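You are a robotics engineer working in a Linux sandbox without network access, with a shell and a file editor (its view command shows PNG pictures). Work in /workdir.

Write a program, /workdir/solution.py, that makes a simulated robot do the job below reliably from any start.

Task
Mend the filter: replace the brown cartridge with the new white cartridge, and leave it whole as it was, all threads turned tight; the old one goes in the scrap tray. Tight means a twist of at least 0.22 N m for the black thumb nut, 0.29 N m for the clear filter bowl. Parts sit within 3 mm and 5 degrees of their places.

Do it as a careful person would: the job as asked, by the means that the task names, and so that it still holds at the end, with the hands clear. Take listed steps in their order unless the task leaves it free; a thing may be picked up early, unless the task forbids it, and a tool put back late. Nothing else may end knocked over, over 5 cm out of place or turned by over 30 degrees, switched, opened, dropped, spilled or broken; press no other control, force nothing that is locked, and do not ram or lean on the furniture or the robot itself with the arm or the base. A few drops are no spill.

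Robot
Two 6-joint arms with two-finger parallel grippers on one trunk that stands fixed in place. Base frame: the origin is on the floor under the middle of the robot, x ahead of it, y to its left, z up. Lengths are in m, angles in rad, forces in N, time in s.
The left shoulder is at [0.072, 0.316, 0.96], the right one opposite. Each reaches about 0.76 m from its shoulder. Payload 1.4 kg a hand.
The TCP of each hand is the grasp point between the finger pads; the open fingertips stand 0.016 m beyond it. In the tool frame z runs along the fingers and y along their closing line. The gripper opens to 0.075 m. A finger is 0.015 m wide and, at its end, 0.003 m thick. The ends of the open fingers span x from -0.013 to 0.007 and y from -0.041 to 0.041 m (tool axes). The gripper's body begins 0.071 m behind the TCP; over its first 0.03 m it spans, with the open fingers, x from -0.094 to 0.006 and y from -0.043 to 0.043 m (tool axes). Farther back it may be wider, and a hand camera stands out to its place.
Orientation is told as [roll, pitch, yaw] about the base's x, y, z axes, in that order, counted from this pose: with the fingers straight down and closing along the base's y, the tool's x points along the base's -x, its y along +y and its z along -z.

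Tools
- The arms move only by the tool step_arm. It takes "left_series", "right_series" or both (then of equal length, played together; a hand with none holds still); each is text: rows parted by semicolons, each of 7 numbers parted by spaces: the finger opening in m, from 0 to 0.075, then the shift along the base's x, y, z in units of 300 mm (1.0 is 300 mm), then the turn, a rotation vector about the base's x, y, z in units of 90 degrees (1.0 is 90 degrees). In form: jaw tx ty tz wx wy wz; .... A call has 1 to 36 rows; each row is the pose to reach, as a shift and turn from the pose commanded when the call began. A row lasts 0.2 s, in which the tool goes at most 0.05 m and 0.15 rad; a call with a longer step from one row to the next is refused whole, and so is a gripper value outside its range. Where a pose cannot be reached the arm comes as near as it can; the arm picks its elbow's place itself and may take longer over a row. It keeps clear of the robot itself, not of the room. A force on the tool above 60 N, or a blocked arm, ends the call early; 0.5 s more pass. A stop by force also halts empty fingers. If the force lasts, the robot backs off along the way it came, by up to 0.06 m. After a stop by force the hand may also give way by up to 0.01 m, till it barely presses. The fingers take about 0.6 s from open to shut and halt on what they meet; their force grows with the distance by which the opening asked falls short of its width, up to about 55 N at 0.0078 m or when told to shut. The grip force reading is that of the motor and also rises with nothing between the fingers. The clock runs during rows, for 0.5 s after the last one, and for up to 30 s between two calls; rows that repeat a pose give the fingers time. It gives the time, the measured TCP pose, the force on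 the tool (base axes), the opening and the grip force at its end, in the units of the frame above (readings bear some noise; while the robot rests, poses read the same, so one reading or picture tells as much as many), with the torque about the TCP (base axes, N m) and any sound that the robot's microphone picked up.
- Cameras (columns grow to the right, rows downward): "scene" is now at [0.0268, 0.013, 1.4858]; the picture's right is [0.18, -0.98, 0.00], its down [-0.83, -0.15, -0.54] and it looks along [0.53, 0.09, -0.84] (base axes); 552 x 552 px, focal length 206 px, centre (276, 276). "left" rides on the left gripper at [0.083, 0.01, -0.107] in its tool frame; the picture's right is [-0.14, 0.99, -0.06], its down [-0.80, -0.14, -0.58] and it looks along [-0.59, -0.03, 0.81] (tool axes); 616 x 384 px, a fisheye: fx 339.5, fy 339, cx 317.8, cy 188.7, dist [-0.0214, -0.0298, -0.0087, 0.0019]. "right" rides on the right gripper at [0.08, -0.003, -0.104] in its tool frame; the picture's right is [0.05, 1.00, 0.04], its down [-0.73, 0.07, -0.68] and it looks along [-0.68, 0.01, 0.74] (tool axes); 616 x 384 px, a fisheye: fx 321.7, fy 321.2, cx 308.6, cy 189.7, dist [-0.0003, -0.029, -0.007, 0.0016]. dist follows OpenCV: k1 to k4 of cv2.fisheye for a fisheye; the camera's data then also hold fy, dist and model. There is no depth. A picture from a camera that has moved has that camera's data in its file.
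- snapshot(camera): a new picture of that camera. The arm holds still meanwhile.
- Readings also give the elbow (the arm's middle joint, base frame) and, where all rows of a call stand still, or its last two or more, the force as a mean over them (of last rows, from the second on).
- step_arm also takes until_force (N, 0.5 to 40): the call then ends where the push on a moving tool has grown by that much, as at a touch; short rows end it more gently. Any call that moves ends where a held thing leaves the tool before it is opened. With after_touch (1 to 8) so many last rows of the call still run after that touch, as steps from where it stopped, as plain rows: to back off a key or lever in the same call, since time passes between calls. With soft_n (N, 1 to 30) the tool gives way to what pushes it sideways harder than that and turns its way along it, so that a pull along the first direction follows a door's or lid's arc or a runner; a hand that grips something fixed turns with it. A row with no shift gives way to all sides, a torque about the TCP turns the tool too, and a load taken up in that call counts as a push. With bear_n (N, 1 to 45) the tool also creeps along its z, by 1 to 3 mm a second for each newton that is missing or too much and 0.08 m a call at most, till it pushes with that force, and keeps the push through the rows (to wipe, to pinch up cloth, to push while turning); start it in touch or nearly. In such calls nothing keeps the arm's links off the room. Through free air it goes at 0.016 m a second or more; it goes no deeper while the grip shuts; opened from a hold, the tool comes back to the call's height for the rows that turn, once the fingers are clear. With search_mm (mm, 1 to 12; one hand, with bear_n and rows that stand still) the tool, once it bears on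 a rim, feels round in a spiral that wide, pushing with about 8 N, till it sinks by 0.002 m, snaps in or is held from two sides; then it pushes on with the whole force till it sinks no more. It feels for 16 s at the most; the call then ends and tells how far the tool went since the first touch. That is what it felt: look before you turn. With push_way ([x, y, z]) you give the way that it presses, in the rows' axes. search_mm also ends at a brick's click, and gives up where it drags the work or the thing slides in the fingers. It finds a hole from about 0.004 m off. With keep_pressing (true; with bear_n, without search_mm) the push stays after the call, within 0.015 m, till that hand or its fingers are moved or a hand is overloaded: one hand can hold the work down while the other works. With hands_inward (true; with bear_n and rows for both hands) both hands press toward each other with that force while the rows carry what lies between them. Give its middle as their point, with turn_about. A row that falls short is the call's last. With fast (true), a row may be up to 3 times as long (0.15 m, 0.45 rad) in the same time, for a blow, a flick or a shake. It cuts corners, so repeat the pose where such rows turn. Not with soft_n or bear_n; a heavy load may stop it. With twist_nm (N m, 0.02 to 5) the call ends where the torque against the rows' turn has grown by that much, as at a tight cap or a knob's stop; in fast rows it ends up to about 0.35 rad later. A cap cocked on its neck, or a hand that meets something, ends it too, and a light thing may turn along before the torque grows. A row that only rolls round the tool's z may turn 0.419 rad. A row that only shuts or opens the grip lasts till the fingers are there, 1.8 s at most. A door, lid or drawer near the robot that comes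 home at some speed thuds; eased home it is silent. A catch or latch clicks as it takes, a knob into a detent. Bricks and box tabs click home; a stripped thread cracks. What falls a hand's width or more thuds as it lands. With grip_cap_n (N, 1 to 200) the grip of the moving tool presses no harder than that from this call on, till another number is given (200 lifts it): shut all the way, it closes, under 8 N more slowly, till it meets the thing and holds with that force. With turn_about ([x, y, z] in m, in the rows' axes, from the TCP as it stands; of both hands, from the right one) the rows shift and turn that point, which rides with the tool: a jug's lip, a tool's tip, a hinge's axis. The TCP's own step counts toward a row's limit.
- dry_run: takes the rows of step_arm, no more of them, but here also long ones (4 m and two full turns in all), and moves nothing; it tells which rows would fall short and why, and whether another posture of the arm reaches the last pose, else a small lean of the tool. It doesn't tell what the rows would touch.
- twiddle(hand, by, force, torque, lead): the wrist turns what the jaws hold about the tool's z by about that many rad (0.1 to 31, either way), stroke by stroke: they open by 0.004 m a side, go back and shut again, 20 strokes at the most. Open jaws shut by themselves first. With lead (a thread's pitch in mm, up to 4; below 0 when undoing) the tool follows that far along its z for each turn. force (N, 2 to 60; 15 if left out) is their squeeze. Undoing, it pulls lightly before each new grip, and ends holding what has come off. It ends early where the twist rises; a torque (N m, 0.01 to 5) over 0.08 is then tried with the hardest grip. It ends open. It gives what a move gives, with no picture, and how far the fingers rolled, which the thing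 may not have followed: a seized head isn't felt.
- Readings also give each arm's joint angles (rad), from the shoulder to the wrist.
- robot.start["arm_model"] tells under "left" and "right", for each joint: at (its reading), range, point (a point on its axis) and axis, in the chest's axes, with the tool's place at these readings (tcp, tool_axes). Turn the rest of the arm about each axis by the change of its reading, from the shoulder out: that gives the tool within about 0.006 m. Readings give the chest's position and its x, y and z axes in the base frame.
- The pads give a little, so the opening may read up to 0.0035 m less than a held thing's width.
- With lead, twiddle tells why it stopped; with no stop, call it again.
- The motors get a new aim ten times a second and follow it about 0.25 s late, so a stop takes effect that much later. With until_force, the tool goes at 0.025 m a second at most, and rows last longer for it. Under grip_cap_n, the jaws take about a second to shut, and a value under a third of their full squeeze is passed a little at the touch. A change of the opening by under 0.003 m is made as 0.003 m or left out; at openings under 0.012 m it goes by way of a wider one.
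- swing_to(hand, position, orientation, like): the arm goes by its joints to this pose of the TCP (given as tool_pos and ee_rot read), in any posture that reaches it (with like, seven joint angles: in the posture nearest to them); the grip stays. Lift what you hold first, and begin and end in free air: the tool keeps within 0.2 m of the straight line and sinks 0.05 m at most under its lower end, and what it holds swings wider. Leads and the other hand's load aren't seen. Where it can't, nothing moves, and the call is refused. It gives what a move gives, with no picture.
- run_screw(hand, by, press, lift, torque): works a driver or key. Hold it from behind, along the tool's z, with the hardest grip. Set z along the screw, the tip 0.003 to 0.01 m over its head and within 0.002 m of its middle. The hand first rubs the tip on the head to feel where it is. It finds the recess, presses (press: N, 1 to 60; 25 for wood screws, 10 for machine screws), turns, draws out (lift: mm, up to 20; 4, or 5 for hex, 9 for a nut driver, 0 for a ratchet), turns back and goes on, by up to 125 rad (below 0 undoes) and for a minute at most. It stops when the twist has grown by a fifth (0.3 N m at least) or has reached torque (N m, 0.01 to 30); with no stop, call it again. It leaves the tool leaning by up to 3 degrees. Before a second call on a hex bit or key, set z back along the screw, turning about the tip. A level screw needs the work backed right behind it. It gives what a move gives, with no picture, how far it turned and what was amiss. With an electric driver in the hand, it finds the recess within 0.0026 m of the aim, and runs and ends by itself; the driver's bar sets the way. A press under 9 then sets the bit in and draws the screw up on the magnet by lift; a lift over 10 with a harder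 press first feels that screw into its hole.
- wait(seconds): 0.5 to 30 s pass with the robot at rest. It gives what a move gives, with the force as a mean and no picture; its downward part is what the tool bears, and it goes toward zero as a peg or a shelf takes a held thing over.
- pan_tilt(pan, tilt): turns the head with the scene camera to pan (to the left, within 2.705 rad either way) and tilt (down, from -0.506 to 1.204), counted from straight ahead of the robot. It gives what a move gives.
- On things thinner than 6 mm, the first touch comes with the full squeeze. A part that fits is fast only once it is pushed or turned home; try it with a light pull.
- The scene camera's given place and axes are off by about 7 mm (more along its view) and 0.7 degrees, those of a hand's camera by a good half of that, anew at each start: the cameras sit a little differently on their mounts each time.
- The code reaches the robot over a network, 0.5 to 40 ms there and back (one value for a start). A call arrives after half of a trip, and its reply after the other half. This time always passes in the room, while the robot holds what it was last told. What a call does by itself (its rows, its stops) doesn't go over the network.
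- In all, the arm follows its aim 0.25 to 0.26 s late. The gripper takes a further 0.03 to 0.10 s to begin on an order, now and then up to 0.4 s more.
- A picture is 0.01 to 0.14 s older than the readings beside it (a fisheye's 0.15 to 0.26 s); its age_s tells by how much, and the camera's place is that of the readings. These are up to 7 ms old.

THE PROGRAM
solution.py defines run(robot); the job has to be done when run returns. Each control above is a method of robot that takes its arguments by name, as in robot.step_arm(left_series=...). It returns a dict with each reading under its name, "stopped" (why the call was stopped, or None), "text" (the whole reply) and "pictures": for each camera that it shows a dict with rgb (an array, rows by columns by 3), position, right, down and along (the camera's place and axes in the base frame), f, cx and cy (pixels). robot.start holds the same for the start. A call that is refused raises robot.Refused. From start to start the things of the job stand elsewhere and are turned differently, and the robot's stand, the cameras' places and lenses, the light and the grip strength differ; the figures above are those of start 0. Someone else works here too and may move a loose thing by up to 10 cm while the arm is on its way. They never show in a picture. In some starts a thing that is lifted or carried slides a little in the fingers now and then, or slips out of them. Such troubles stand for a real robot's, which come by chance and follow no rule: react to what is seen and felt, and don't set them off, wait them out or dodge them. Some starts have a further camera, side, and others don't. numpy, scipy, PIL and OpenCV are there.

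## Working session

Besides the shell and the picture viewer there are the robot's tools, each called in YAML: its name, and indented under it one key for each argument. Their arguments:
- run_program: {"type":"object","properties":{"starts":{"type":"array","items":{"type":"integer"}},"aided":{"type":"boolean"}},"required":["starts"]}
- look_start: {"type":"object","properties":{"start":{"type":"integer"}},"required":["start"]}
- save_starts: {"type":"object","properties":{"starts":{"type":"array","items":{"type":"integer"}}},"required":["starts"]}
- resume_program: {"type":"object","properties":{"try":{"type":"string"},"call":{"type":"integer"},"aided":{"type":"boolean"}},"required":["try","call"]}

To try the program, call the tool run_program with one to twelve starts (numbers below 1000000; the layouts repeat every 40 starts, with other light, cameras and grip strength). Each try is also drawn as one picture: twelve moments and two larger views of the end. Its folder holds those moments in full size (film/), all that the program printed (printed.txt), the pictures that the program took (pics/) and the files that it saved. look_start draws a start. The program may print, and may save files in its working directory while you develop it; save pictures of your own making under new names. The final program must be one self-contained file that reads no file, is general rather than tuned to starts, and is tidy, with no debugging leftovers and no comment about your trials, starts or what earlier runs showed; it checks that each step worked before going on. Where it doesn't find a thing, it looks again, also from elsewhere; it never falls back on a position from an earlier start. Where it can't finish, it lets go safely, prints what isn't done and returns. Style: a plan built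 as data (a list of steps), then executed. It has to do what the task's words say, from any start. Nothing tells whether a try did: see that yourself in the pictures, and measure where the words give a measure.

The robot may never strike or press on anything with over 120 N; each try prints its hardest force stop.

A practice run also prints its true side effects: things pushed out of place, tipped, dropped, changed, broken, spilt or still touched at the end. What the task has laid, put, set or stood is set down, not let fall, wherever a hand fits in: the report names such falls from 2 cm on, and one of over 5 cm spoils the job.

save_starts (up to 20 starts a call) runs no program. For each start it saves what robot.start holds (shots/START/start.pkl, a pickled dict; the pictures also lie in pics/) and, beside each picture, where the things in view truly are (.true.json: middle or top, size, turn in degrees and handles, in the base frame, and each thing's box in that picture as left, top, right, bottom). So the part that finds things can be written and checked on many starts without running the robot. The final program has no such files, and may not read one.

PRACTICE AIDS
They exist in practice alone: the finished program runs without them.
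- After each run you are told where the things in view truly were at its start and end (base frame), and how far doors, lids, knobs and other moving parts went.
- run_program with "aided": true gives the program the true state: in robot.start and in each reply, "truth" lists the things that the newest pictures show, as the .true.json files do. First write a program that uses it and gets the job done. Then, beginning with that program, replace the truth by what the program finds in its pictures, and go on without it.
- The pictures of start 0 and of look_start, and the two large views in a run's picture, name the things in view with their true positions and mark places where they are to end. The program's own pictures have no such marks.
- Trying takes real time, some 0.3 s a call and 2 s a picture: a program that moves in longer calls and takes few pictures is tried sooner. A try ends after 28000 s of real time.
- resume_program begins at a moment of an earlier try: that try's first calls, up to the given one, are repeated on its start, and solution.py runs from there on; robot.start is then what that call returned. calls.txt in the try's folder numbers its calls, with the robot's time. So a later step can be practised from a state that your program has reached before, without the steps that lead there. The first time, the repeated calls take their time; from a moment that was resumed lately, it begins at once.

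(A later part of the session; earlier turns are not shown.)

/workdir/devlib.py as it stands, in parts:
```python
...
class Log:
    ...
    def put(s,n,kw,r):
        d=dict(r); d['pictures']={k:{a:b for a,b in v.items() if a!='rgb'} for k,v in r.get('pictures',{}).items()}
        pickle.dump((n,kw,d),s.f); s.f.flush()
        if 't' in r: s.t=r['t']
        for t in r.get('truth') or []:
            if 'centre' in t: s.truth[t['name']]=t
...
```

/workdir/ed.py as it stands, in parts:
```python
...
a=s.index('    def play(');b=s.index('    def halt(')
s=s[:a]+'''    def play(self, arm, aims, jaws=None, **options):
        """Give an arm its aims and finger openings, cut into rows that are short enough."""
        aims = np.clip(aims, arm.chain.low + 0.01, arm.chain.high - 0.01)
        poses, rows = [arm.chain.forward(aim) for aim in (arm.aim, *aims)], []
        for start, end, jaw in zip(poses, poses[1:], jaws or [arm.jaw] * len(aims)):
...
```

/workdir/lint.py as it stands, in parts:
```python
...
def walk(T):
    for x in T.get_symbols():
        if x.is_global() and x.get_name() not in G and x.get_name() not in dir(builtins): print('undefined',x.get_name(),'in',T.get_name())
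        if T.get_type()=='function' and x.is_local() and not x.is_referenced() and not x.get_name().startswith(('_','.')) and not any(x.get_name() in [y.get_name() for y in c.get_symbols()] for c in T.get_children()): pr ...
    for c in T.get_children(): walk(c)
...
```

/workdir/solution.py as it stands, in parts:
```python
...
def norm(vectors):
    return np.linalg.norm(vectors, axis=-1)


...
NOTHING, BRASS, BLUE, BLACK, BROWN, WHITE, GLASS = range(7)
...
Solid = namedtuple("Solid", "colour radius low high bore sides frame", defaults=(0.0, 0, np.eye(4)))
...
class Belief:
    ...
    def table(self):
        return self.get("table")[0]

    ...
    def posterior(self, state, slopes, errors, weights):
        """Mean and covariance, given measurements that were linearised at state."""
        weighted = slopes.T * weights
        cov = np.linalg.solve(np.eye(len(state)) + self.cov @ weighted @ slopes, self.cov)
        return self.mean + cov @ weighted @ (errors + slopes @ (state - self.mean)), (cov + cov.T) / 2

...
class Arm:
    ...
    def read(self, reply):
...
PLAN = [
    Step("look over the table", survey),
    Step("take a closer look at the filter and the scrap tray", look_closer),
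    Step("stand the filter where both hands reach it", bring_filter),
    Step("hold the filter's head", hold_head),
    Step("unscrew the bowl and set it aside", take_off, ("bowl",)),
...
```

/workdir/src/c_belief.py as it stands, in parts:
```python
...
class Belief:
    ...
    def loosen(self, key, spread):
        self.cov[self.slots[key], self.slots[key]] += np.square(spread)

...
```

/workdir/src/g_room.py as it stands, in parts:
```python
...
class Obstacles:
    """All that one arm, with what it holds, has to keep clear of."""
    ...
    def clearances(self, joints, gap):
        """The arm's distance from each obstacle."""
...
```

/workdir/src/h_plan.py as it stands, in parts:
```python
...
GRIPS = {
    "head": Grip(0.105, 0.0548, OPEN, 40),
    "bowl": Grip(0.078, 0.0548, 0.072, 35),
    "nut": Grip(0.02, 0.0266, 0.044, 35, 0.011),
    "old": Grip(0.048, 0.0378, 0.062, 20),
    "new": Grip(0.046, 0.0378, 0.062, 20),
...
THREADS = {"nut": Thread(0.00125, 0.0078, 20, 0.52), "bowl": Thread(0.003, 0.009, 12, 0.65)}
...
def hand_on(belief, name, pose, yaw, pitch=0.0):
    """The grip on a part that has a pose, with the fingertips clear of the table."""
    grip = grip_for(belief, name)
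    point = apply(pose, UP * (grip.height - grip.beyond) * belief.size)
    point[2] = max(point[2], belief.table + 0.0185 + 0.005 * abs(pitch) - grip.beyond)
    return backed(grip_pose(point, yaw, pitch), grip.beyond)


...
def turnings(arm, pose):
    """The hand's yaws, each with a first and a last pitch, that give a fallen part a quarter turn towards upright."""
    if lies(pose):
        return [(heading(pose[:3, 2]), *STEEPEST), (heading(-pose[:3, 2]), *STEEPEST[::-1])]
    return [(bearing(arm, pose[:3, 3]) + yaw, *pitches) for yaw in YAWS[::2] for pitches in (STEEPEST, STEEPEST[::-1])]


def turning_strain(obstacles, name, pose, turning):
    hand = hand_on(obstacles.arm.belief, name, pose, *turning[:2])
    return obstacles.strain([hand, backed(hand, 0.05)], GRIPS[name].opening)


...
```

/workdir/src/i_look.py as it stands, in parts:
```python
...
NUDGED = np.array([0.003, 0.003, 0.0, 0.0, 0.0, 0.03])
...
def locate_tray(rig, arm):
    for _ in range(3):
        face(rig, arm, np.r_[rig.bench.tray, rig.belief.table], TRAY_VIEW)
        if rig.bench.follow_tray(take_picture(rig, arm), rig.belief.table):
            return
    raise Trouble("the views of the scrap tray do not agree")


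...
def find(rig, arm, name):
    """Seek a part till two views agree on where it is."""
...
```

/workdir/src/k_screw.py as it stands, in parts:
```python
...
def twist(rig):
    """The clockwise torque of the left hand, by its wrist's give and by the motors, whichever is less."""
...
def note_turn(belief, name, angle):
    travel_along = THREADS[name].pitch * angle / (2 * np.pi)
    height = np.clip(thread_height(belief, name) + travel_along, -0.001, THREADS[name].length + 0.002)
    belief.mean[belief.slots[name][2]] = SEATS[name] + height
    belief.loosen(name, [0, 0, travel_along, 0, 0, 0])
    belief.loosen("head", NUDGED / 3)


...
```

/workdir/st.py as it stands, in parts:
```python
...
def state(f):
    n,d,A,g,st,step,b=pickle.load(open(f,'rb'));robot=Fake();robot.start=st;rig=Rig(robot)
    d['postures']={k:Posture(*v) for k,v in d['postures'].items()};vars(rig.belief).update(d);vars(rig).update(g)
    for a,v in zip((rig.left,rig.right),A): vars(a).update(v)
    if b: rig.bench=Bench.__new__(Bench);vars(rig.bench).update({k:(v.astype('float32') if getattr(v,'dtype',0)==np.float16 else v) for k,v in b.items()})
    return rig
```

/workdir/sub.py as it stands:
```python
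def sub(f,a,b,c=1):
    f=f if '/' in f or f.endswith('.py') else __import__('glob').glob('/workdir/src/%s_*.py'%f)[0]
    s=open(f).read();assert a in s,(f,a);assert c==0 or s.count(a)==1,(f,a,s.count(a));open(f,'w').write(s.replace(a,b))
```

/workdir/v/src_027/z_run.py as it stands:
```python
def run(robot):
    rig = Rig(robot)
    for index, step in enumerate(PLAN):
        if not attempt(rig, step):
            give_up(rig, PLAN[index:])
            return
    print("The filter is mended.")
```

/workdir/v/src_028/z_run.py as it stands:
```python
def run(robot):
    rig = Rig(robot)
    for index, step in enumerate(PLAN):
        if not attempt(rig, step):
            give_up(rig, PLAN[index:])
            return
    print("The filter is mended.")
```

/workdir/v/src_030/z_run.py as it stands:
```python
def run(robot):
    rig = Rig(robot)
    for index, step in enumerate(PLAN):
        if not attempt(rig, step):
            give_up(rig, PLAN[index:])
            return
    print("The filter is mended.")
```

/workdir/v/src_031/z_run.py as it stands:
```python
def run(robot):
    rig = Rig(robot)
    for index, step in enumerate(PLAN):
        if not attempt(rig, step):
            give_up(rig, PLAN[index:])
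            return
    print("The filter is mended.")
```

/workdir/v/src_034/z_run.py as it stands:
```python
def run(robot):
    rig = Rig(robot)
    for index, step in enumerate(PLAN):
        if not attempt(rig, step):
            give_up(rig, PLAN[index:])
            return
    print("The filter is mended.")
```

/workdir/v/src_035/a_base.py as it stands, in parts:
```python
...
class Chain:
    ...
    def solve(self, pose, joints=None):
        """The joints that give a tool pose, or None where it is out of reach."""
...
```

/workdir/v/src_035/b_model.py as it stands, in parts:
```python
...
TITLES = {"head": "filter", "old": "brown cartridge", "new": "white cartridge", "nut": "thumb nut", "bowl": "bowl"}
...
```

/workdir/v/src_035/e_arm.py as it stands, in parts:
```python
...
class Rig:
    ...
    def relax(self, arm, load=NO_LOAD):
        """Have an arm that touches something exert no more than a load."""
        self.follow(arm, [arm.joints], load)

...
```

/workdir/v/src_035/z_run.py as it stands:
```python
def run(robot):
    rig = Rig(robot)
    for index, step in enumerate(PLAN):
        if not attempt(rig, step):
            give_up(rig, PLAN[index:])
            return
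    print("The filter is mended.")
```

```bash
cd /workdir && cat src/b_model.py src/c_belief.py src/d_sight.py; cat build.py st.py
```

```text
# --------------------------------------------------------------------------
# Shapes of the parts (in m at nominal size, z from each part's foot)
# --------------------------------------------------------------------------

NOTHING, BRASS, BLUE, BLACK, BROWN, WHITE, GLASS = range(7)
ALONG_PORTS = frame(np.array([[0.0, 0, 1], [1, 0, 0], [0, 1, 0]]), [0, 0, 0.016])

# A round or six-sided prism along the z of its own frame.
Solid = namedtuple("Solid", "colour radius low high bore sides frame", defaults=(0.0, 0, np.eye(4)))


def cartridge(colour):
    return [Solid(BLUE, 0.0193, 0.0, 0.0051, 0.007), Solid(colour, 0.0192, 0.0051, 0.053),
            Solid(BLUE, 0.0193, 0.053, 0.0581, 0.007)]


SHAPES = {
    "head": [Solid(BRASS, 0.0343, 0.0, 0.0331), Solid(BLACK, 0.027, 0.0331, 0.0334), Solid(BRASS, 0.0221, 0.0334, 0.0446),
             Solid(WHITE, 0.0051, 0.0446, 0.1015), Solid(BRASS, 0.003, 0.1015, 0.1137)],
    "ports": [Solid(BRASS, 0.0179, 0.032, 0.0484, 0, 6, ALONG_PORTS),
              Solid(BRASS, 0.0179, -0.0484, -0.032, 0, 6, ALONG_PORTS),
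              Solid(BRASS, 0.0122, 0.0484, 0.0644, 0, 0, ALONG_PORTS),
              Solid(BRASS, 0.0122, -0.0644, -0.0484, 0, 0, ALONG_PORTS)],
    "old": cartridge(BROWN),
    "new": cartridge(WHITE),
    "nut": [Solid(BLACK, 0.009, 0.0, 0.0039), Solid(BLACK, 0.0133, 0.0039, 0.0143, 0.004)],
    "bowl": [Solid(BLUE, 0.0283, 0.0, 0.015, 0.0245), Solid(GLASS, 0.0279, 0.015, 0.093)],
}
TITLES = {"head": "filter", "old": "brown cartridge", "new": "white cartridge", "nut": "thumb nut", "bowl": "bowl"}

# The outline of a finger as its hand's camera sees it (tool axes, y from the pad).
FINGER_BACK = np.array([[0.0055, 0.0029, 0.0165], [0.0058, 0.0075, -0.0109],
                        [0.0063, 0.0230, -0.0489], [0.0064, 0.0244, -0.0565]])
FINGER_PAD = np.array([[0.0055, 0.0, 0.0165], [-0.0055, 0.0, 0.0165],
                       [-0.0263, 0.0005, -0.0075], [-0.0491, 0.0023, -0.0325]])
FINGER_ROOT = np.array([[x, y, z] for x in (0.007, -0.1) for y in (0.0, 0.024) for z in (-0.05, -0.068)])
RAIL = np.array([[x, y, z] for x in (0.009, -0.1) for y in (-0.045, 0.0, 0.045) for z in (-0.056, -0.09)])

Edges = namedtuple("Edges", "owner points tangents")


def length(name):
    return SHAPES[name][-1].high


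def line_samples(start, end, spacing):
    count = max(1, int(round(norm(end - start) / spacing)))
    steps = (np.arange(count)[:, None] + 0.5) / count
    return start + steps * (end - start), np.tile(unit(end - start), (count, 1))


def solid_edges(solid, eye, spacing):
    """Points and tangents on a solid's rims and on its outline as seen from eye."""
    pieces = []
    if solid.sides:
        angles = np.arange(solid.sides + 1) * 2 * np.pi / solid.sides
    else:
        eye = apply(inverse(solid.frame), eye)
        reach = norm(eye[:2])
        angles = heading(eye) + np.arccos(min(1.0, solid.radius / reach)) * np.array([-1, 1])
    corners = solid.radius * np.c_[np.cos(angles), np.sin(angles), 0 * angles]
    for corner in corners[:solid.sides or 2]:
        pieces.append(line_samples(corner + UP * solid.low, corner + UP * solid.high, spacing))
    for height in () if solid.colour == GLASS else (solid.low, solid.high):
        if solid.sides:
            pieces += [line_samples(a + UP * height, b + UP * height, spacing) for a, b in zip(corners, corners[1:])]
            continue
        for radius in filter(None, (solid.radius, solid.bore)):
            around = np.linspace(0, 2 * np.pi, max(8, int(2 * np.pi * radius / spacing)), endpoint=False)
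            ring = np.c_[np.cos(around), np.sin(around), 0 * around]
            pieces.append((ring * radius + UP * height, np.cross(UP, ring)))
    points, tangents = map(np.vstack, zip(*pieces))
    return apply(solid.frame, points), tangents @ solid.frame[:3, :3].T


def solid_hits(solid, eye, rays):
    """How far along each ray from eye the solid is met, inf where it is not."""
    eye, rays = apply(inverse(solid.frame), eye), rays @ solid.frame[:3, :3] + 1e-12
    nearest = np.full(len(rays), np.inf)
    angles = (np.arange(solid.sides) + 0.5) * 2 * np.pi / max(solid.sides, 1)
    normals = np.c_[np.cos(angles), np.sin(angles)]
    apothem = solid.radius * np.cos(np.pi / solid.sides) if solid.sides else solid.radius

    def width(at):
        return (at[:, :2] @ normals.T).max(1) if solid.sides else norm(at[:, :2])

    depths = [(height - eye[2]) / rays[:, 2] for height in (solid.low, solid.high)]
    depths += [(apothem - eye[:2] @ normal) / (rays[:, :2] @ normal) for normal in normals]
    if not solid.sides:
        a, b = (rays[:, :2] ** 2).sum(1), rays[:, :2] @ eye[:2]
        for radius, side in ((solid.radius, -1), (solid.bore, 1)):
            square = b * b - a * (eye[:2] @ eye[:2] - radius ** 2)
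            depths.append(np.where(square > 0, (side * np.sqrt(np.abs(square)) - b) / a, -1))
    for depth in depths:
        at = eye + rays * depth[:, None]
        across = width(at)
        on = ((depth > 0) & (across <= apothem + 1e-7) & (across >= solid.bore - 1e-7)
              & (at[:, 2] >= solid.low - 1e-7) & (at[:, 2] <= solid.high + 1e-7))
        nearest = np.where(on, np.minimum(nearest, depth), nearest)
    return nearest


def cast(placed, rays):
    """The depth and colour of what each ray meets; placed maps parts into the camera's axes."""
    depth, colour = np.full(len(rays), np.inf), np.full(len(rays), NOTHING)
    for name, pose in placed.items():
        back = np.linalg.inv(pose)
        for solid in SHAPES[name]:
            if solid.colour != GLASS:
                hit = solid_hits(solid, back[:3, 3], rays @ back[:3, :3].T)
                colour[hit < depth] = solid.colour
                depth = np.minimum(depth, hit)
    return depth, colour


def part_edges(names, placed, focal):
    """Those edges of some parts that no part hides, about three pixels apart."""
    found = []
    for owner, name in enumerate(names):
        pose = placed[name]
        eye = np.linalg.inv(pose)[:3, 3]
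        for solid in SHAPES[name]:
            points, tangents = solid_edges(solid, eye, 3 * norm(eye) / focal)
            found.append((np.full(len(points), owner), points, tangents, apply(pose, points)))
    owner, points, tangents, seen = map(np.concatenate, zip(*found))
    visible = cast(placed, unit(seen))[0] > norm(seen) - 0.0012
    return Edges(owner[visible], points[visible], tangents[visible])


def finger_points(points, side, gap):
    return (points + [0, gap / 2, 0]) * [1, side, 1]


def finger_edges(gap):
    lines = [finger_points(outline, side, gap) for side in (1, -1)
             for outline in (FINGER_BACK, FINGER_PAD[1:], np.array([FINGER_BACK[0], FINGER_PAD[0]]))]
    pieces = [line_samples(a, b, 0.0015) for line in lines for a, b in zip(line, line[1:])]
    points, tangents = map(np.vstack, zip(*pieces))
    return Edges(np.zeros(len(points), int), points, tangents)


def hand_mask(picture, tool, gap, grow):
    """The pixels that a gripper covers; tool is its pose in the camera's axes."""
    mask = np.zeros(picture.rgb.shape[:2], np.uint8)
    tip = np.vstack([FINGER_BACK[:2], FINGER_PAD[:3], FINGER_BACK[1] * [1, 0, 1]])
    wedge = np.vstack([FINGER_BACK[1:], FINGER_PAD[2:], FINGER_BACK[1:] * [1, 0, 1]])
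    blocks = [finger_points(block, side, gap) for side in (1, -1) for block in (tip, wedge, FINGER_ROOT)]
    for block in blocks + [RAIL]:
        seen = apply(tool, (block[:, None] + block[None]).reshape(-1, 3) / 2)
        if seen[:, 2].min() > 0:
            cv2.fillConvexPoly(mask, cv2.convexHull(picture.pixels(seen).round().astype(np.int32)), 1)
    return cv2.dilate(mask, cv2.getStructuringElement(cv2.MORPH_ELLIPSE, (2 * grow + 1, 2 * grow + 1))) > 0


# --------------------------------------------------------------------------
# What is known of the arms and the parts: one Kalman filter over all of it
# --------------------------------------------------------------------------

# How a real arm may differ from its readings: a first guess and its spread.
ARM_ERRORS = {
    "zero": (0.0, [0.015, 0.02, 0.025, 0.04, 0.03, 0.04]),
    "sag": (0.0, [1e-6, 0.002, 0.003, 0.02, 0.02, 1e-6]),
    "backlash": ([0.002, 0.0, 0.0, 0.002, 0.002, 0.004], 0.002),
    "wrist": (0.0, [0.002] * 3 + [0.015] * 3),
    "mount": (0.0, [0.0025, 0.0025, 0.0055, 0.004, 0.004, 0.004]),
    "play": (0.0, [0.0015, 0.0015, 0.002, 0.003, 0.002, 0.003]),
}

UPRIGHT = 0.85  # the least rise of a standing part's axis

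Posture = namedtuple("Posture", "joints sense gap")  # sense: the way that each joint last moved


def seat(six):
    """A part's pose from its shift, its lean about x and y, and its yaw."""
    return frame(turn([six[3], six[4], 0]) @ turn(UP * six[5]), six[:3])


def unseat(pose):
    axis = np.cross(UP, pose[:3, 2])
    lean = unit(axis) * np.arctan2(norm(axis), pose[2, 2])
    return np.r_[pose[:3, 3], lean[:2], heading(turn(-lean) @ pose[:3, 0])]


class Belief:
    """Each part hangs on a parent: the table, another part or a hand."""

    def __init__(self, chains):
        self.chains = chains
        self.postures, self.mounts, self.slots = {}, {}, {}
        self.parents = {name: "table" for name in SHAPES if name != "ports"}
        sizes = {"table": 1, "size": 1, "home": 6, **{name: 6 for name in self.parents},
                 **{(side, error): 6 for side in chains for error in ARM_ERRORS}}
        for (key, size), end in zip(sizes.items(), np.cumsum(list(sizes.values()))):
            self.slots[key] = np.arange(end - size, end)
        self.mean, self.cov = np.zeros(end), np.zeros((end, end))
        self.reset("table", 0.74, 0.01)
        self.reset("size", 1.0, 0.03)
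        for side in chains:
            for error, (mean, spread) in ARM_ERRORS.items():
                self.reset((side, error), mean, spread)

    def get(self, key, state=None):
        return (self.mean if state is None else state)[self.slots[key]]

    @property
    def table(self):
        return self.get("table")[0]

    @property
    def size(self):
        return self.get("size")[0]

    def reset(self, key, mean, spread, which=slice(None)):
        slot = self.slots[key][which]
        self.mean[slot] = mean
        self.cov[slot, :] = self.cov[:, slot] = 0
        self.cov[slot, slot] = np.square(spread)

    def loosen(self, key, spread):
        self.cov[self.slots[key], self.slots[key]] += np.square(spread)

    def put(self, name, parent, mean, spread):
        self.parents[name] = parent
        self.reset(name, mean, spread)

    def adopt(self, fit):
        self.mean, self.cov = fit.mean.copy(), fit.cov.copy()

    def moved(self, side, posture):
        """Take new readings; the play that was seen at the last ones fades with the way."""
        if side in self.postures:
            way = np.abs(posture.joints - self.postures[side].joints)
            turned = np.abs(posture.sense - self.postures[side].sense)
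            kept = np.exp(-0.01 - way / 0.6 - way.max() / 2 - 0.15 * turned)
            slot = self.slots[side, "play"]
            self.mean[slot] *= kept
            self.cov[slot, :] *= kept[:, None]
            self.cov[:, slot] *= kept
            self.loosen((side, "play"), ARM_ERRORS["play"][1] * np.sqrt(1 - kept ** 2))
        self.postures[side] = posture

    def tool(self, side, state=None, joints=None, sense=None):
        """Where a tool truly is at its readings, or would be at others."""
        chain = self.chains[side]
        joints = self.postures[side].joints if joints is None else joints
        sense = self.postures[side].sense if sense is None else sense
        zero, sag, backlash, wrist, _, play = (self.get((side, error), state) for error in ARM_ERRORS)
        true = joints + zero + sag * chain.weight_torques(joints) - backlash * sense + play
        return chain.forward(true) @ nudge(wrist)

    def camera(self, side, state=None):
        return self.tool(side, state) @ self.mount(side, state)

    def mount(self, side, state=None):
        return self.mounts[side] @ nudge(self.get((side, "mount"), state))

    def pose(self, name, state=None):
        """The pose of a part, or of the frame that a parent gives to its parts."""
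        if name == "table":
            return frame(EYE, UP * self.get("table", state))
        if name in self.chains:
            return self.tool(name, state) @ frame(FINGERS_DOWN)
        name = "head" if name == "ports" else name
        parent, six = self.parents[name], self.get(name, state)
        if parent in self.parents:
            six[:3] *= self.get("size", state)
        return self.pose(parent, state) @ seat(six)

    def point(self, name, height=0.0):
        """The point on a part's axis at a nominal height over its foot."""
        return apply(self.pose(name), UP * height * self.size)

    def middle(self, name):
        return self.point(name, length(name) / 2)

    def upright(self, name):
        return self.pose(name)[2, 2] > UPRIGHT

    def borne_by(self, parent):
        """All the parts that hang on a parent, also by way of others."""
        children = [name for name in SHAPES if self.parents.get(name, "head") == parent]
        return [name for child in children for name in (child, *self.borne_by(child))]

    def lineage(self, name):
        """The slots on which a pose depends."""
        if name in self.chains:
            return {(name, error) for error in ARM_ERRORS}
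        name = "head" if name == "ports" else name
        return {"table"} if name == "table" else {name, "size"} | self.lineage(self.parents[name])

    def slope(self, function, keys, state):
        """A function's value and its derivative by the state."""
        value = function(state)
        slope = np.zeros(value.shape + state.shape)
        for index in np.concatenate([self.slots[key] for key in keys]):
            near = state.copy()
            near[index] += 1e-6
            slope[..., index] = (function(near) - value) / 1e-6
        return value, slope

    def hang(self, name, parent):
        """Give a part a new parent, leaving it where it is."""
        def relative(state):
            return unseat(inverse(self.pose(parent, state)) @ self.pose(name, state))

        value, slope = self.slope(relative, self.lineage(name) | self.lineage(parent), self.mean)
        change = np.eye(len(self.mean))
        change[self.slots[name]] = slope
        self.mean[self.slots[name]], self.parents[name] = value, parent
        self.cov = change @ self.cov @ change.T

    def mark_home(self):
        """Keep where the filter stands, so that it shares in all that is learnt later."""
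        change = np.eye(len(self.mean))
        change[self.slots["home"]] = change[self.slots["head"]]
        self.mean, self.cov = change @ self.mean, change @ self.cov @ change.T

    def name_ports(self, yaw):
        """The two ports are alike, so the head's x may be taken along whichever is nearer to a yaw."""
        half_turns = np.round((yaw - self.get("head")[5]) / np.pi)
        self.mean[[self.slots["head"][5], self.slots["home"][5]]] += np.pi * half_turns

    @property
    def has_home(self):
        return self.get("home")[:2].any()

    @property
    def home(self):
        return self.pose("table") @ seat(self.get("home"))

    def posterior(self, state, slopes, errors, weights):
        """Mean and covariance, given measurements that were linearised at state."""
        weighted = slopes.T * weights
        cov = np.linalg.solve(np.eye(len(state)) + self.cov @ weighted @ slopes, self.cov)
        return self.mean + cov @ weighted @ (errors + slopes @ (state - self.mean)), (cov + cov.T) / 2

    def measure(self, function, keys, measured, spread):
        value, slope = self.slope(function, keys, self.mean)
        weights = np.ones(len(value)) / np.square(spread)
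        self.mean, self.cov = self.posterior(self.mean, slope, measured - value, weights)


# --------------------------------------------------------------------------
# Fitting the shapes' edges to a hand camera's picture
# --------------------------------------------------------------------------

BLUENESS = np.array([-0.6, -0.4, 1.0], np.float32)
DARKNESS = np.array([-0.35, -0.45, -0.2], np.float32)
ANY, BLUER, DARKER = range(3)  # what changes across an edge, along its normal

Fit = namedtuple("Fit", "score mean cov count")


def merit(fit):
    """A fit's score, less for one with few edges: those fit anywhere."""
    return fit.score * fit.count / (fit.count + 15)


def edge_response(kind, across, along):
    """How much the tone's gradients across and along an edge look like its kind, 0 to 1."""
    if kind == ANY:
        strength = norm(across) - norm(along)
    else:
        channel = BLUENESS if kind == BLUER else DARKNESS
        strength = (2.5 if kind == BLUER else 1.5) * (across @ channel - np.abs(along @ channel))
    strength = np.maximum(strength, 0) ** 2
    return strength / (strength + 0.05 ** 2)


class Outline:
    """The edges that the camera should see, as a function of the belief's state."""

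    def __init__(self, belief, picture, side, names, state):
        self.picture, self.state = picture, state
        gap = belief.postures[side].gap

        def placed(at, which=names):
            if not which:
                return inverse(belief.mount(side, at))[None]
            back, size = inverse(belief.camera(side, at)), frame(EYE * belief.get("size", at))
            return np.array([back @ belief.pose(name, at) @ size for name in which])

        keys = belief.lineage(side).union(*map(belief.lineage, names)) if names else [(side, "mount")]
        poses, slopes = belief.slope(placed, keys, state)
        parts = dict(zip(SHAPES, placed(state, SHAPES)))
        edges = part_edges(names, parts, picture.focal[0]) if names else finger_edges(gap)
        points = np.c_[edges.points, np.ones(len(edges.points))]
        seen = np.einsum("nij,nj->ni", poses[edges.owner, :3], points)
        tangents = np.einsum("nij,nj->ni", poses[edges.owner, :3, :3], edges.tangents)
        pixels = picture.pixels(seen)
        run = picture.pixels(seen + 1e-3 * tangents) - pixels
        normals = unit(run)[:, ::-1] * [1, -1]
        keep = picture.shows(pixels) & (seen[:, 2] > 0.02)
        ahead, behind = pixels + 1.5 * normals, pixels - 1.5 * normals
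        if names:
            hidden = picture.covered > 0
            keep &= sample(hidden.astype(np.float32), pixels[None])[0] < 0.5
            ahead, behind = (cast(parts, picture.rays(at))[1] for at in (ahead, behind))
            blue = (ahead == BLUE) * 1 - (behind == BLUE)
            dark = np.isin(ahead, (BLACK, BROWN)) * 1 - np.isin(behind, (BLACK, BROWN))
            worth = np.where(ahead == behind, 0.4, 1.0)
        else:
            hidden = hand_mask(picture, poses[0], gap, 0)
            inside = cv2.GaussianBlur(hidden.astype(np.float32), (0, 0), 2)
            dark = np.sign(sample(inside, ahead[None]) - sample(inside, behind[None]))[0]
            blue, worth, hidden = 0 * dark, np.abs(dark), hidden & False
        normals *= np.where(np.where(blue != 0, blue, dark) < 0, -1, 1)[:, None]
        worth = worth * np.minimum(1, norm(run) * norm(seen) / (1e-3 * picture.focal[0]))
        self.hidden, self.owner = hidden, edges.owner[keep]
        self.kinds = np.where(blue != 0, BLUER, np.where(dark != 0, DARKER, ANY))[keep]
        self.seen, self.normals, self.worth = seen[keep], normals[keep], worth[keep]
        self.motion = np.einsum("nijs,nj->nis", slopes[self.owner, :3], points[keep])
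        lens = np.stack([picture.pixels(self.seen + 1e-5 * axis) - pixels[keep] for axis in EYE], -1) / 1e-5
        self.flow = lens @ self.motion

    def pixels(self, state):
        return self.picture.pixels(self.seen + self.motion @ (state - self.state))

    def shifts(self, reach, count):
        """The best few shifts of the whole outline over the picture."""
        pixels = self.pixels(self.state).round().astype(int)
        low, high = np.maximum(pixels.min(0) - reach, 0), pixels.max(0) + reach + 1
        window = np.s_[low[1]:high[1], low[0]:high[0]]
        down, right = np.gradient(cv2.GaussianBlur(self.picture.tone[window], (0, 0), 0.8), axis=(0, 1))
        octants = np.round(heading(self.normals.T) * 8 / np.pi).astype(int) % np.where(self.kinds == ANY, 8, 16)
        total = np.zeros((2 * reach + 1, 2 * reach + 1), np.float32)
        for kind, octant in set(zip(self.kinds, octants)):
            cos, sin = np.float32([np.cos(octant * np.pi / 8), np.sin(octant * np.pi / 8)])
            response = edge_response(kind, cos * right + sin * down, cos * down - sin * right)
            response[self.hidden[window]] = 0.15
            response = np.pad(cv2.dilate(response, np.ones((3, 3))), reach, constant_values=0.15)
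            for i in np.flatnonzero((self.kinds == kind) & (octants == octant)):
                x, y = pixels[i] - low
                total += response[y:y + 2 * reach + 1, x:x + 2 * reach + 1] * self.worth[i] * (1 + (kind != ANY))
        total = cv2.GaussianBlur(total, (0, 0), 1.0)
        peaks = np.argwhere(total == cv2.dilate(total, np.ones((9, 9))))
        return peaks[np.argsort(-total[tuple(peaks.T)])[:count], ::-1] - reach

    def match(self, state, slack):
        """How far each edge lies from the picture's, in pixels, and how well that one suits it."""
        steps = np.arange(-2.5 * slack - 2, 2.5 * slack + 2.1, 0.5)
        lines = self.pixels(state)[:, None] + steps[:, None] * self.normals[:, None]
        aside = (self.normals[:, ::-1] * [1, -1])[:, None]
        before, middle, after = (sample(self.picture.tone, lines + k * aside) for k in (-1, 0, 1))
        tone = (before + middle + after) / 3
        across, along = 2 * np.gradient(tone, axis=1), (after - before) / 2
        suits = np.zeros(across.shape[:2])
        for kind in (ANY, BLUER, DARKER):
            suits[self.kinds == kind] = edge_response(kind, across[self.kinds == kind], along[self.kinds == kind])
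        contrast = cv2.GaussianBlur(norm(across * np.exp(tone)), (5, 1), 1.0)
        rise, fall = contrast[:, 1:-1] - contrast[:, :-2], contrast[:, 1:-1] - contrast[:, 2:]
        appeal = suits[:, 1:-1] * contrast[:, 1:-1] ** 0.3 * ((rise >= 0) & (fall > 0))
        rows, best = np.arange(len(appeal)), (appeal * np.exp(-0.5 * (steps[1:-1] / (1.5 * slack)) ** 2)).argmax(1)
        rise, fall = rise[rows, best], fall[rows, best]
        errors = steps[best + 1] + 0.25 * np.clip((rise - fall) / (rise + fall + 1e-9), -1, 1)
        return errors, suits[rows, best + 1] * (appeal[rows, best] > 0)

    def refine(self, belief, state, slacks):
        slopes = np.einsum("ni,nis->ns", self.normals, self.flow)
        for slack in slacks:
            errors, suits = self.match(state, slack)
            trust = self.worth * suits / (1 + (errors / slack) ** 2) ** 2
            state, cov = belief.posterior(state, slopes, errors, trust / max(slack, 1.5) ** 2)
        score = (self.worth * suits * np.exp(-0.5 * errors ** 2)).sum() / self.worth.sum()
        return Fit(score, state, cov, self.worth.sum())


def fit_outline(belief, picture, side, names, tries=3):
    """The belief that explains the picture best; without names, the fingers are fitted."""
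    outline = Outline(belief, picture, side, names, belief.mean)
    best = Fit(0.0, belief.mean, belief.cov, outline.worth.sum())
    if best.count < 10:
        return best
    flow = outline.flow.mean(0)
    doubt = np.sqrt(np.linalg.eigvalsh(flow @ belief.cov @ flow.T).max())
    for shift in outline.shifts(int(np.clip(4 * doubt, 5, 220)), tries):
        state = belief.posterior(belief.mean, flow, shift, np.ones(2))[0]
        for slacks in ((3, 3, 2, 2, 1.5), (1.5, 1, 1, 0.8, 0.8)):
            near = Outline(belief, picture, side, names, state)
            if near.worth.sum() < max(10, 0.4 * outline.worth.sum()):
                break
            fit = near.refine(belief, state, slacks)
            state = fit.mean
        else:
            best = max(best, fit, key=lambda each: each.score)
    return best


import sys,glob
def build(extra=(),out='solution.py',pat='src/[a-y]_*.py'):
    s=''.join(open(f).read() for f in sorted(glob.glob(pat)))
    for f in extra: s+='\n'+open(f).read()
    open(out,'w').write(s.rstrip()+'\n')
if __name__=='__main__': build(sys.argv[1:])
from dev import *
import dev
class Fake:
    class Refused(Exception): pass
def state(f):
    n,d,A,g,st,step,b=pickle.load(open(f,'rb'));robot=Fake();robot.start=st;rig=Rig(robot)
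    d['postures']={k:Posture(*v) for k,v in d['postures'].items()};vars(rig.belief).update(d);vars(rig).update(g)
    for a,v in zip((rig.left,rig.right),A): vars(a).update(v)
    if b: rig.bench=Bench.__new__(Bench);vars(rig.bench).update({k:(v.astype('float32') if getattr(v,'dtype',0)==np.float16 else v) for k,v in b.items()})
    return rig
```

```bash
cd /workdir && cat > e_.py <<'EOF'
from sub import sub
sub('l','''    locate_tray(rig, arm)
    if "old" in rig.lost and not arm.part:
        find(rig, arm, "old")
''','''    if not arm.part:
        locate_tray(rig, arm)
        if "old" in rig.lost:
            find(rig, arm, "old")
''')
sub('j','for pitch in (0.0, 0.4)]','for pitch in (-0.5, -0.25, 0.0, 0.4)]')
EOF
python e_.py; python build.py devlib.py trace.py drop.py; cat dev.py; cat > t17.py <<'EOF'
from st import *
for f,name in (('runs/039_start31/x101.pkl','bowl'),('runs/039_start11/x183.pkl','old')):
    rig=state(f);arm=rig.left;b=rig.belief
    if name=='old':
        b.put('old','table',[0.436,0.146,0.019,1.577,-0.088,0],NUDGED)
    arm.shunned=[]
    pose,ob=b.pose(name),Obstacles(rig,arm,[name])
    ways=turnings(arm,pose);ways+=[(y,p,p) for y,_,_ in ways for p in (-.5,-.25,0,.4)]
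    for w in ways:
        h=hand_on(b,name,pose,*w[:2]);j=arm.solve(h)
        print(name,np.round(w,2),round(turning_strain(ob,name,pose,w),2),None if j is None else (np.round(j,2),np.round(ob.clearances(j,GRIPS[name].opening),3)))
EOF
OMP_NUM_THREADS=1 python t17.py
```

```text
import pickle,glob,json,sys,time,os
for _f in sorted(glob.glob('/workdir/src/[a-y]_*.py')): exec(compile(open(_f).read(),_f,'exec'))
from lib0 import load,rpy2R
from mont import mont,plot
from truths import T as TRUE
np.set_printoptions(precision=4,suppress=True,linewidth=170)
def draw(belief,P,side,names,state=None,k=3,half=None):
    o=Outline(belief,P,side,names,belief.mean if state is None else state);u=o.pixels(o.state)
    im=cv2.resize((255*(P.rgb[...,::-1]/255)**.75).astype('uint8'),None,fx=k,fy=k,interpolation=cv2.INTER_CUBIC)
    for p,kd in zip(u,o.kinds): cv2.circle(im,(int(p[0]*k+k/2),int(p[1]*k+k/2)),1,[(0,255,0),(0,255,255),(0,0,255)][kd],-1)
    if half:
        c=((u.min(0)+u.max(0))/2*k).astype(int) if len(u) else np.array([308*k,192*k]); im=np.pad(im,((half*k,)*2,(half*k,)*2,(0,0)))[c[1]:c[1]+2*half*k,c[0]:c[0]+2*half*k]
    return im
bowl [ 2.75 -0.58  0.8 ] inf None
bowl [-0.39  0.8  -0.58] 5.6 (array([ 0.96,  0.24,  2.87, -0.68,  1.97,  0.48]), array([ 0.01 ,  0.016,  0.09 ,  0.226,  0.439, -0.081,  0.324,  0.031, -0.001,  0.031,  0.237,  0.028,  0.106]))
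bowl [ 2.75 -0.5  -0.5 ] inf None
bowl [ 2.75 -0.25 -0.25] inf None
bowl [2.75 0.   0.  ] inf None
bowl [2.75 0.4  0.4 ] inf None
bowl [-0.39 -0.5  -0.5 ] 2.19 (array([0.66, 0.92, 1.58, 1.14, 1.43, 0.3 ]), array([ 0.012,  0.018,  0.011,  0.143,  0.35 ,  0.034,  0.363, -0.   , -0.009, -0.006,  0.057,  0.023,  0.113]))
bowl [-0.39 -0.25 -0.25] 2.14 (array([0.69, 0.7 , 1.86, 0.83, 1.49, 0.35]), array([ 0.01 ,  0.02 ,  0.036,  0.152,  0.361,  0.   ,  0.359,  0.009, -0.004, -0.007,  0.102,  0.018,  0.128]))
bowl [-0.39  0.    0.  ] 2.91 (array([0.72, 0.5 , 2.13, 0.53, 1.56, 0.4 ]), array([ 0.009,  0.021,  0.059,  0.164,  0.378, -0.03 ,  0.352,  0.007,  0.001, -0.008,  0.153,  0.009,  0.126]))
bowl [-0.39  0.4   0.4 ] 4.05 (array([0.82, 0.25, 2.52, 0.01, 1.74, 0.47]), array([ 0.009,  0.02 ,  0.074,  0.192,  0.413, -0.066,  0.329,  0.007,  0.003,  0.001,  0.196, -0.   ,  0.126]))
old [-1.63 -0.58  0.8 ] inf (array([ 0.69,  1.34,  0.78,  1.45,  1.97, -0.84]), array([ 0.006, -0.019,  0.043,  0.036,  0.403,  0.104,  0.371,  0.041,  0.047,  0.153,  0.2  ,  0.284,  0.141]))
old [ 1.52  0.8  -0.58] inf None
old [-1.63 -0.5  -0.5 ] inf (array([ 0.67,  1.26,  0.92,  1.33,  1.92, -0.88]), array([ 0.006, -0.011,  0.046,  0.035,  0.392,  0.104,  0.377,  0.041,  0.047,  0.166,  0.201,  0.272,  0.158]))
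old [-1.63 -0.25 -0.25] 1.31 (array([ 0.61,  1.05,  1.23,  1.05,  1.74, -0.99]), array([ 0.003, -0.007,  0.057,  0.034,  0.357,  0.132,  0.392,  0.027,  0.049,  0.212,  0.185,  0.235,  0.207]))
old [-1.63  0.    0.  ] 1.67 (array([ 0.54,  0.9 ,  1.46,  0.83,  1.53, -1.08]), array([ 0.001, -0.006,  0.07 ,  0.034,  0.326,  0.135,  0.408, -0.002,  0.052,  0.237,  0.147,  0.199,  0.218]))
old [-1.63  0.4   0.4 ] 1.98 (array([ 0.39,  0.76,  1.71,  0.56,  1.16, -1.19]), array([ 0.003, -0.007,  0.1  ,  0.039,  0.288,  0.151,  0.421, -0.011,  0.046,  0.271,  0.091,  0.155,  0.23 ]))
old [ 1.52 -0.5  -0.5 ] 3.4 (array([0.17, 0.82, 1.82, 0.46, 1.04, 1.73]), array([ 0.007, -0.014,  0.138,  0.028,  0.27 ,  0.142,  0.447, -0.036, -0.017,  0.308,  0.099,  0.171,  0.229]))
old [ 1.52 -0.25 -0.25] 2.61 (array([0.26, 0.78, 1.77, 0.58, 1.29, 1.8 ]), array([ 0.004, -0.011,  0.125,  0.032,  0.292,  0.14 ,  0.423, -0.023,  0.006,  0.27 ,  0.11 ,  0.195,  0.227]))
old [1.52 0.   0.  ] 2.0 (array([0.35, 0.79, 1.67, 0.73, 1.53, 1.89]), array([ 0.001, -0.009,  0.102,  0.034,  0.314,  0.146,  0.404, -0.007,  0.026,  0.234,  0.129,  0.206,  0.221]))
old [1.52 0.4  0.4 ] inf None
```

```bash
cd /workdir && python build.py src/z_run.py && python lint.py; awk 'length>120{print FILENAME": "FNR": "length}' src/*.py; grep -n "measure(\|holds_port\b" solution.py | head -3; head -5 solution.py; cat lint.py
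```

```text
unused gap in finger_edges
unused gap in hand_mask
unused tip in hand_mask
unused wedge in hand_mask
unused self in borne_by
unused parent in borne_by
unused self in slope
unused back in placed
unused size in placed
unused jaw in play
unused places in bare
unused gap in arm_spheres
unused radius in clearances
unused stride in route
unused spot in strain
unused arm in turnings
unused rotation in choose_bed
unused picture in missing
unused point in arc
unused rise in arc
unused holder in free_sweep
unused point in free_sweep
unused start in start_thread
unused axis in start_thread
unused belief in run_down
once: []
src/b_model.py: 18: 122
src/f_bench.py: 183: 123
542:    def measure(self, function, keys, measured, spread):
1764:def holds_port(rig):
1945:    if holds_port(rig):
import re
from collections import namedtuple
from copy import deepcopy
from functools import lru_cache

import ast,builtins,sys,re
s=open(sys.argv[1] if sys.argv[1:] else 'solution.py').read();t=ast.parse(s)
d=set(dir(builtins))
for n in ast.walk(t):
    if isinstance(n,(ast.FunctionDef,ast.ClassDef)): d.add(n.name)
    if isinstance(n,ast.alias): d.add(n.asname or n.name)
import symtable
def walk(T):
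    for x in T.get_symbols():
        if x.is_global() and x.get_name() not in G and x.get_name() not in dir(builtins): print('undefined',x.get_name(),'in',T.get_name())
        if T.get_type()=='function' and x.is_local() and not x.is_referenced() and not x.get_name().startswith(('_','.')) and not any(x.get_name() in [y.get_name() for y in c.get_symbols()] for c in T.get_children()): print('unused',x.get_name(),'in',T.get_name())
    for c in T.get_children(): walk(c)
T=symtable.symtable(s,'x','exec');G={x.get_name() for x in T.get_symbols() if x.is_assigned() or x.is_imported() or x.is_namespace()};walk(T)
print('once:',[g for g in G if len(re.findall(r'\b%s\b'%g,s))<2])
```

```bash
cd /workdir && cat > lint2.py <<'EOF'
import ast,re
s=open('solution.py').read();t=ast.parse(s)
for f in ast.walk(t):
    if isinstance(f,ast.FunctionDef):
        loads={n.id for n in ast.walk(f) if isinstance(n,ast.Name) and isinstance(n.ctx,ast.Load)}
        stores={n.id for n in ast.walk(f) if isinstance(n,ast.Name) and isinstance(n.ctx,ast.Store)}|{a.arg for a in f.args.args}
        for n in stores-loads:
            if not n.startswith('_'): print('unused',n,'in',f.name)
        if len(re.findall(r'\b%s\b'%f.name,s))<2: print('never called',f.name)
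attrs=[n for n in ast.walk(t) if isinstance(n,ast.Attribute)]
print('attrs never read',{n.attr for n in attrs if isinstance(n.ctx,ast.Store)}-{n.attr for n in attrs if isinstance(n.ctx,ast.Load)})
used={n.attr for n in attrs}|{n.id for n in ast.walk(t) if isinstance(n,ast.Name) and isinstance(n.ctx,ast.Load)}
print('defs unused',[f.name for f in ast.walk(t) if isinstance(f,ast.FunctionDef) and f.name not in used])
print('globals unused',[n.id for a in t.body if isinstance(a,ast.Assign) for x in a.targets for n in ast.walk(x) if isinstance(n,ast.Name) and n.id not in used])
print('long',[i+1 for i,l in enumerate(s.split('\n')) if len(l)>120])
EOF
cat > e_.py <<'EOF'
from sub import sub
sub('c','''
    def measure(self, function, keys, measured, spread):
        value, slope = self.slope(function, keys, self.mean)
        weights = np.ones(len(value)) / np.square(spread)
        self.mean, self.cov = self.posterior(self.mean, slope, measured - value, weights)
''','')
sub('b','''    "head": [Solid(BRASS, 0.0343, 0.0, 0.0331), Solid(BLACK, 0.027, 0.0331, 0.0334), Solid(BRASS, 0.0221, 0.0334, 0.0446),
             Solid(WHITE, 0.0051, 0.0446, 0.1015), Solid(BRASS, 0.003, 0.1015, 0.1137)],''','''    "head": [Solid(BRASS, 0.0343, 0.0, 0.0331), Solid(BLACK, 0.027, 0.0331, 0.0334),
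             Solid(BRASS, 0.0221, 0.0334, 0.0446), Solid(WHITE, 0.0051, 0.0446, 0.1015),
             Solid(BRASS, 0.003, 0.1015, 0.1137)],''')
sub('f','''        little = norm(shift) < 0.04
        for field in [self.from_tray] + int(little) * [self.from_walls, self.from_edges, self.from_mat, self.from_leaflet]:
''','''        little = norm(shift) < 0.04
        others = [self.from_walls, self.from_edges, self.from_mat, self.from_leaflet] if little else []
        for field in (self.from_tray, *others):
''')
sub('a','''import re
from collections''','''"""Mend a water filter: swap its brown cartridge for the white one and screw it together tight.

The job is the list PLAN at the end of this file. The scene camera maps the table. The hand cameras fit the parts'
shapes to their pictures, which also shows how far the soft arms are from their readings. The filter is loose on the
table, so it is stood where both arms reach it: the right hand holds a port while the left one turns the threads.
"""

import re
from collections''')
EOF
python e_.py; python build.py src/z_run.py; python lint2.py; python lint.py | grep -v unused; cp -r src v/src_040
```

```text
unused belief in run_down
attrs never read set()
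defs unused ['__init__', '__init__', '__init__', '__init__', '__init__', '__init__', '__init__', '__init__', '__init__']
globals unused []
long []
once: []
```

```bash
cd /workdir && cat > e_.py <<'EOF'
from sub import sub
sub('k','''    """Turn a part down to its seat, in a grip so light that it slips there."""
    belief, arm, thread = rig.belief, rig.left, THREADS[name]''','''    """Turn a part down to its seat, in a grip so light that it slips there."""
    arm, thread = rig.left, THREADS[name]''')
sub('k','''        rig.relax(arm)
        note_turn(belief, name, yaw - first)
        belief.loosen("head", NUDGED)
        if firm == 2:
            return
''','''        reached = twist(rig)
        rig.relax(arm)
        note_turn(belief, name, yaw - first)
        belief.loosen("head", NUDGED)
        if firm == 2:
            print(f"The {TITLES[name]} is tightened with {reached:.2f} N m.")
            return
''')
EOF
python e_.py; python build.py src/z_run.py; python lint2.py; rm -r v/src_040; cp -r src v/src_040
```

```text
attrs never read set()
defs unused ['__init__', '__init__', '__init__', '__init__', '__init__', '__init__', '__init__', '__init__', '__init__']
globals unused []
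long []
```

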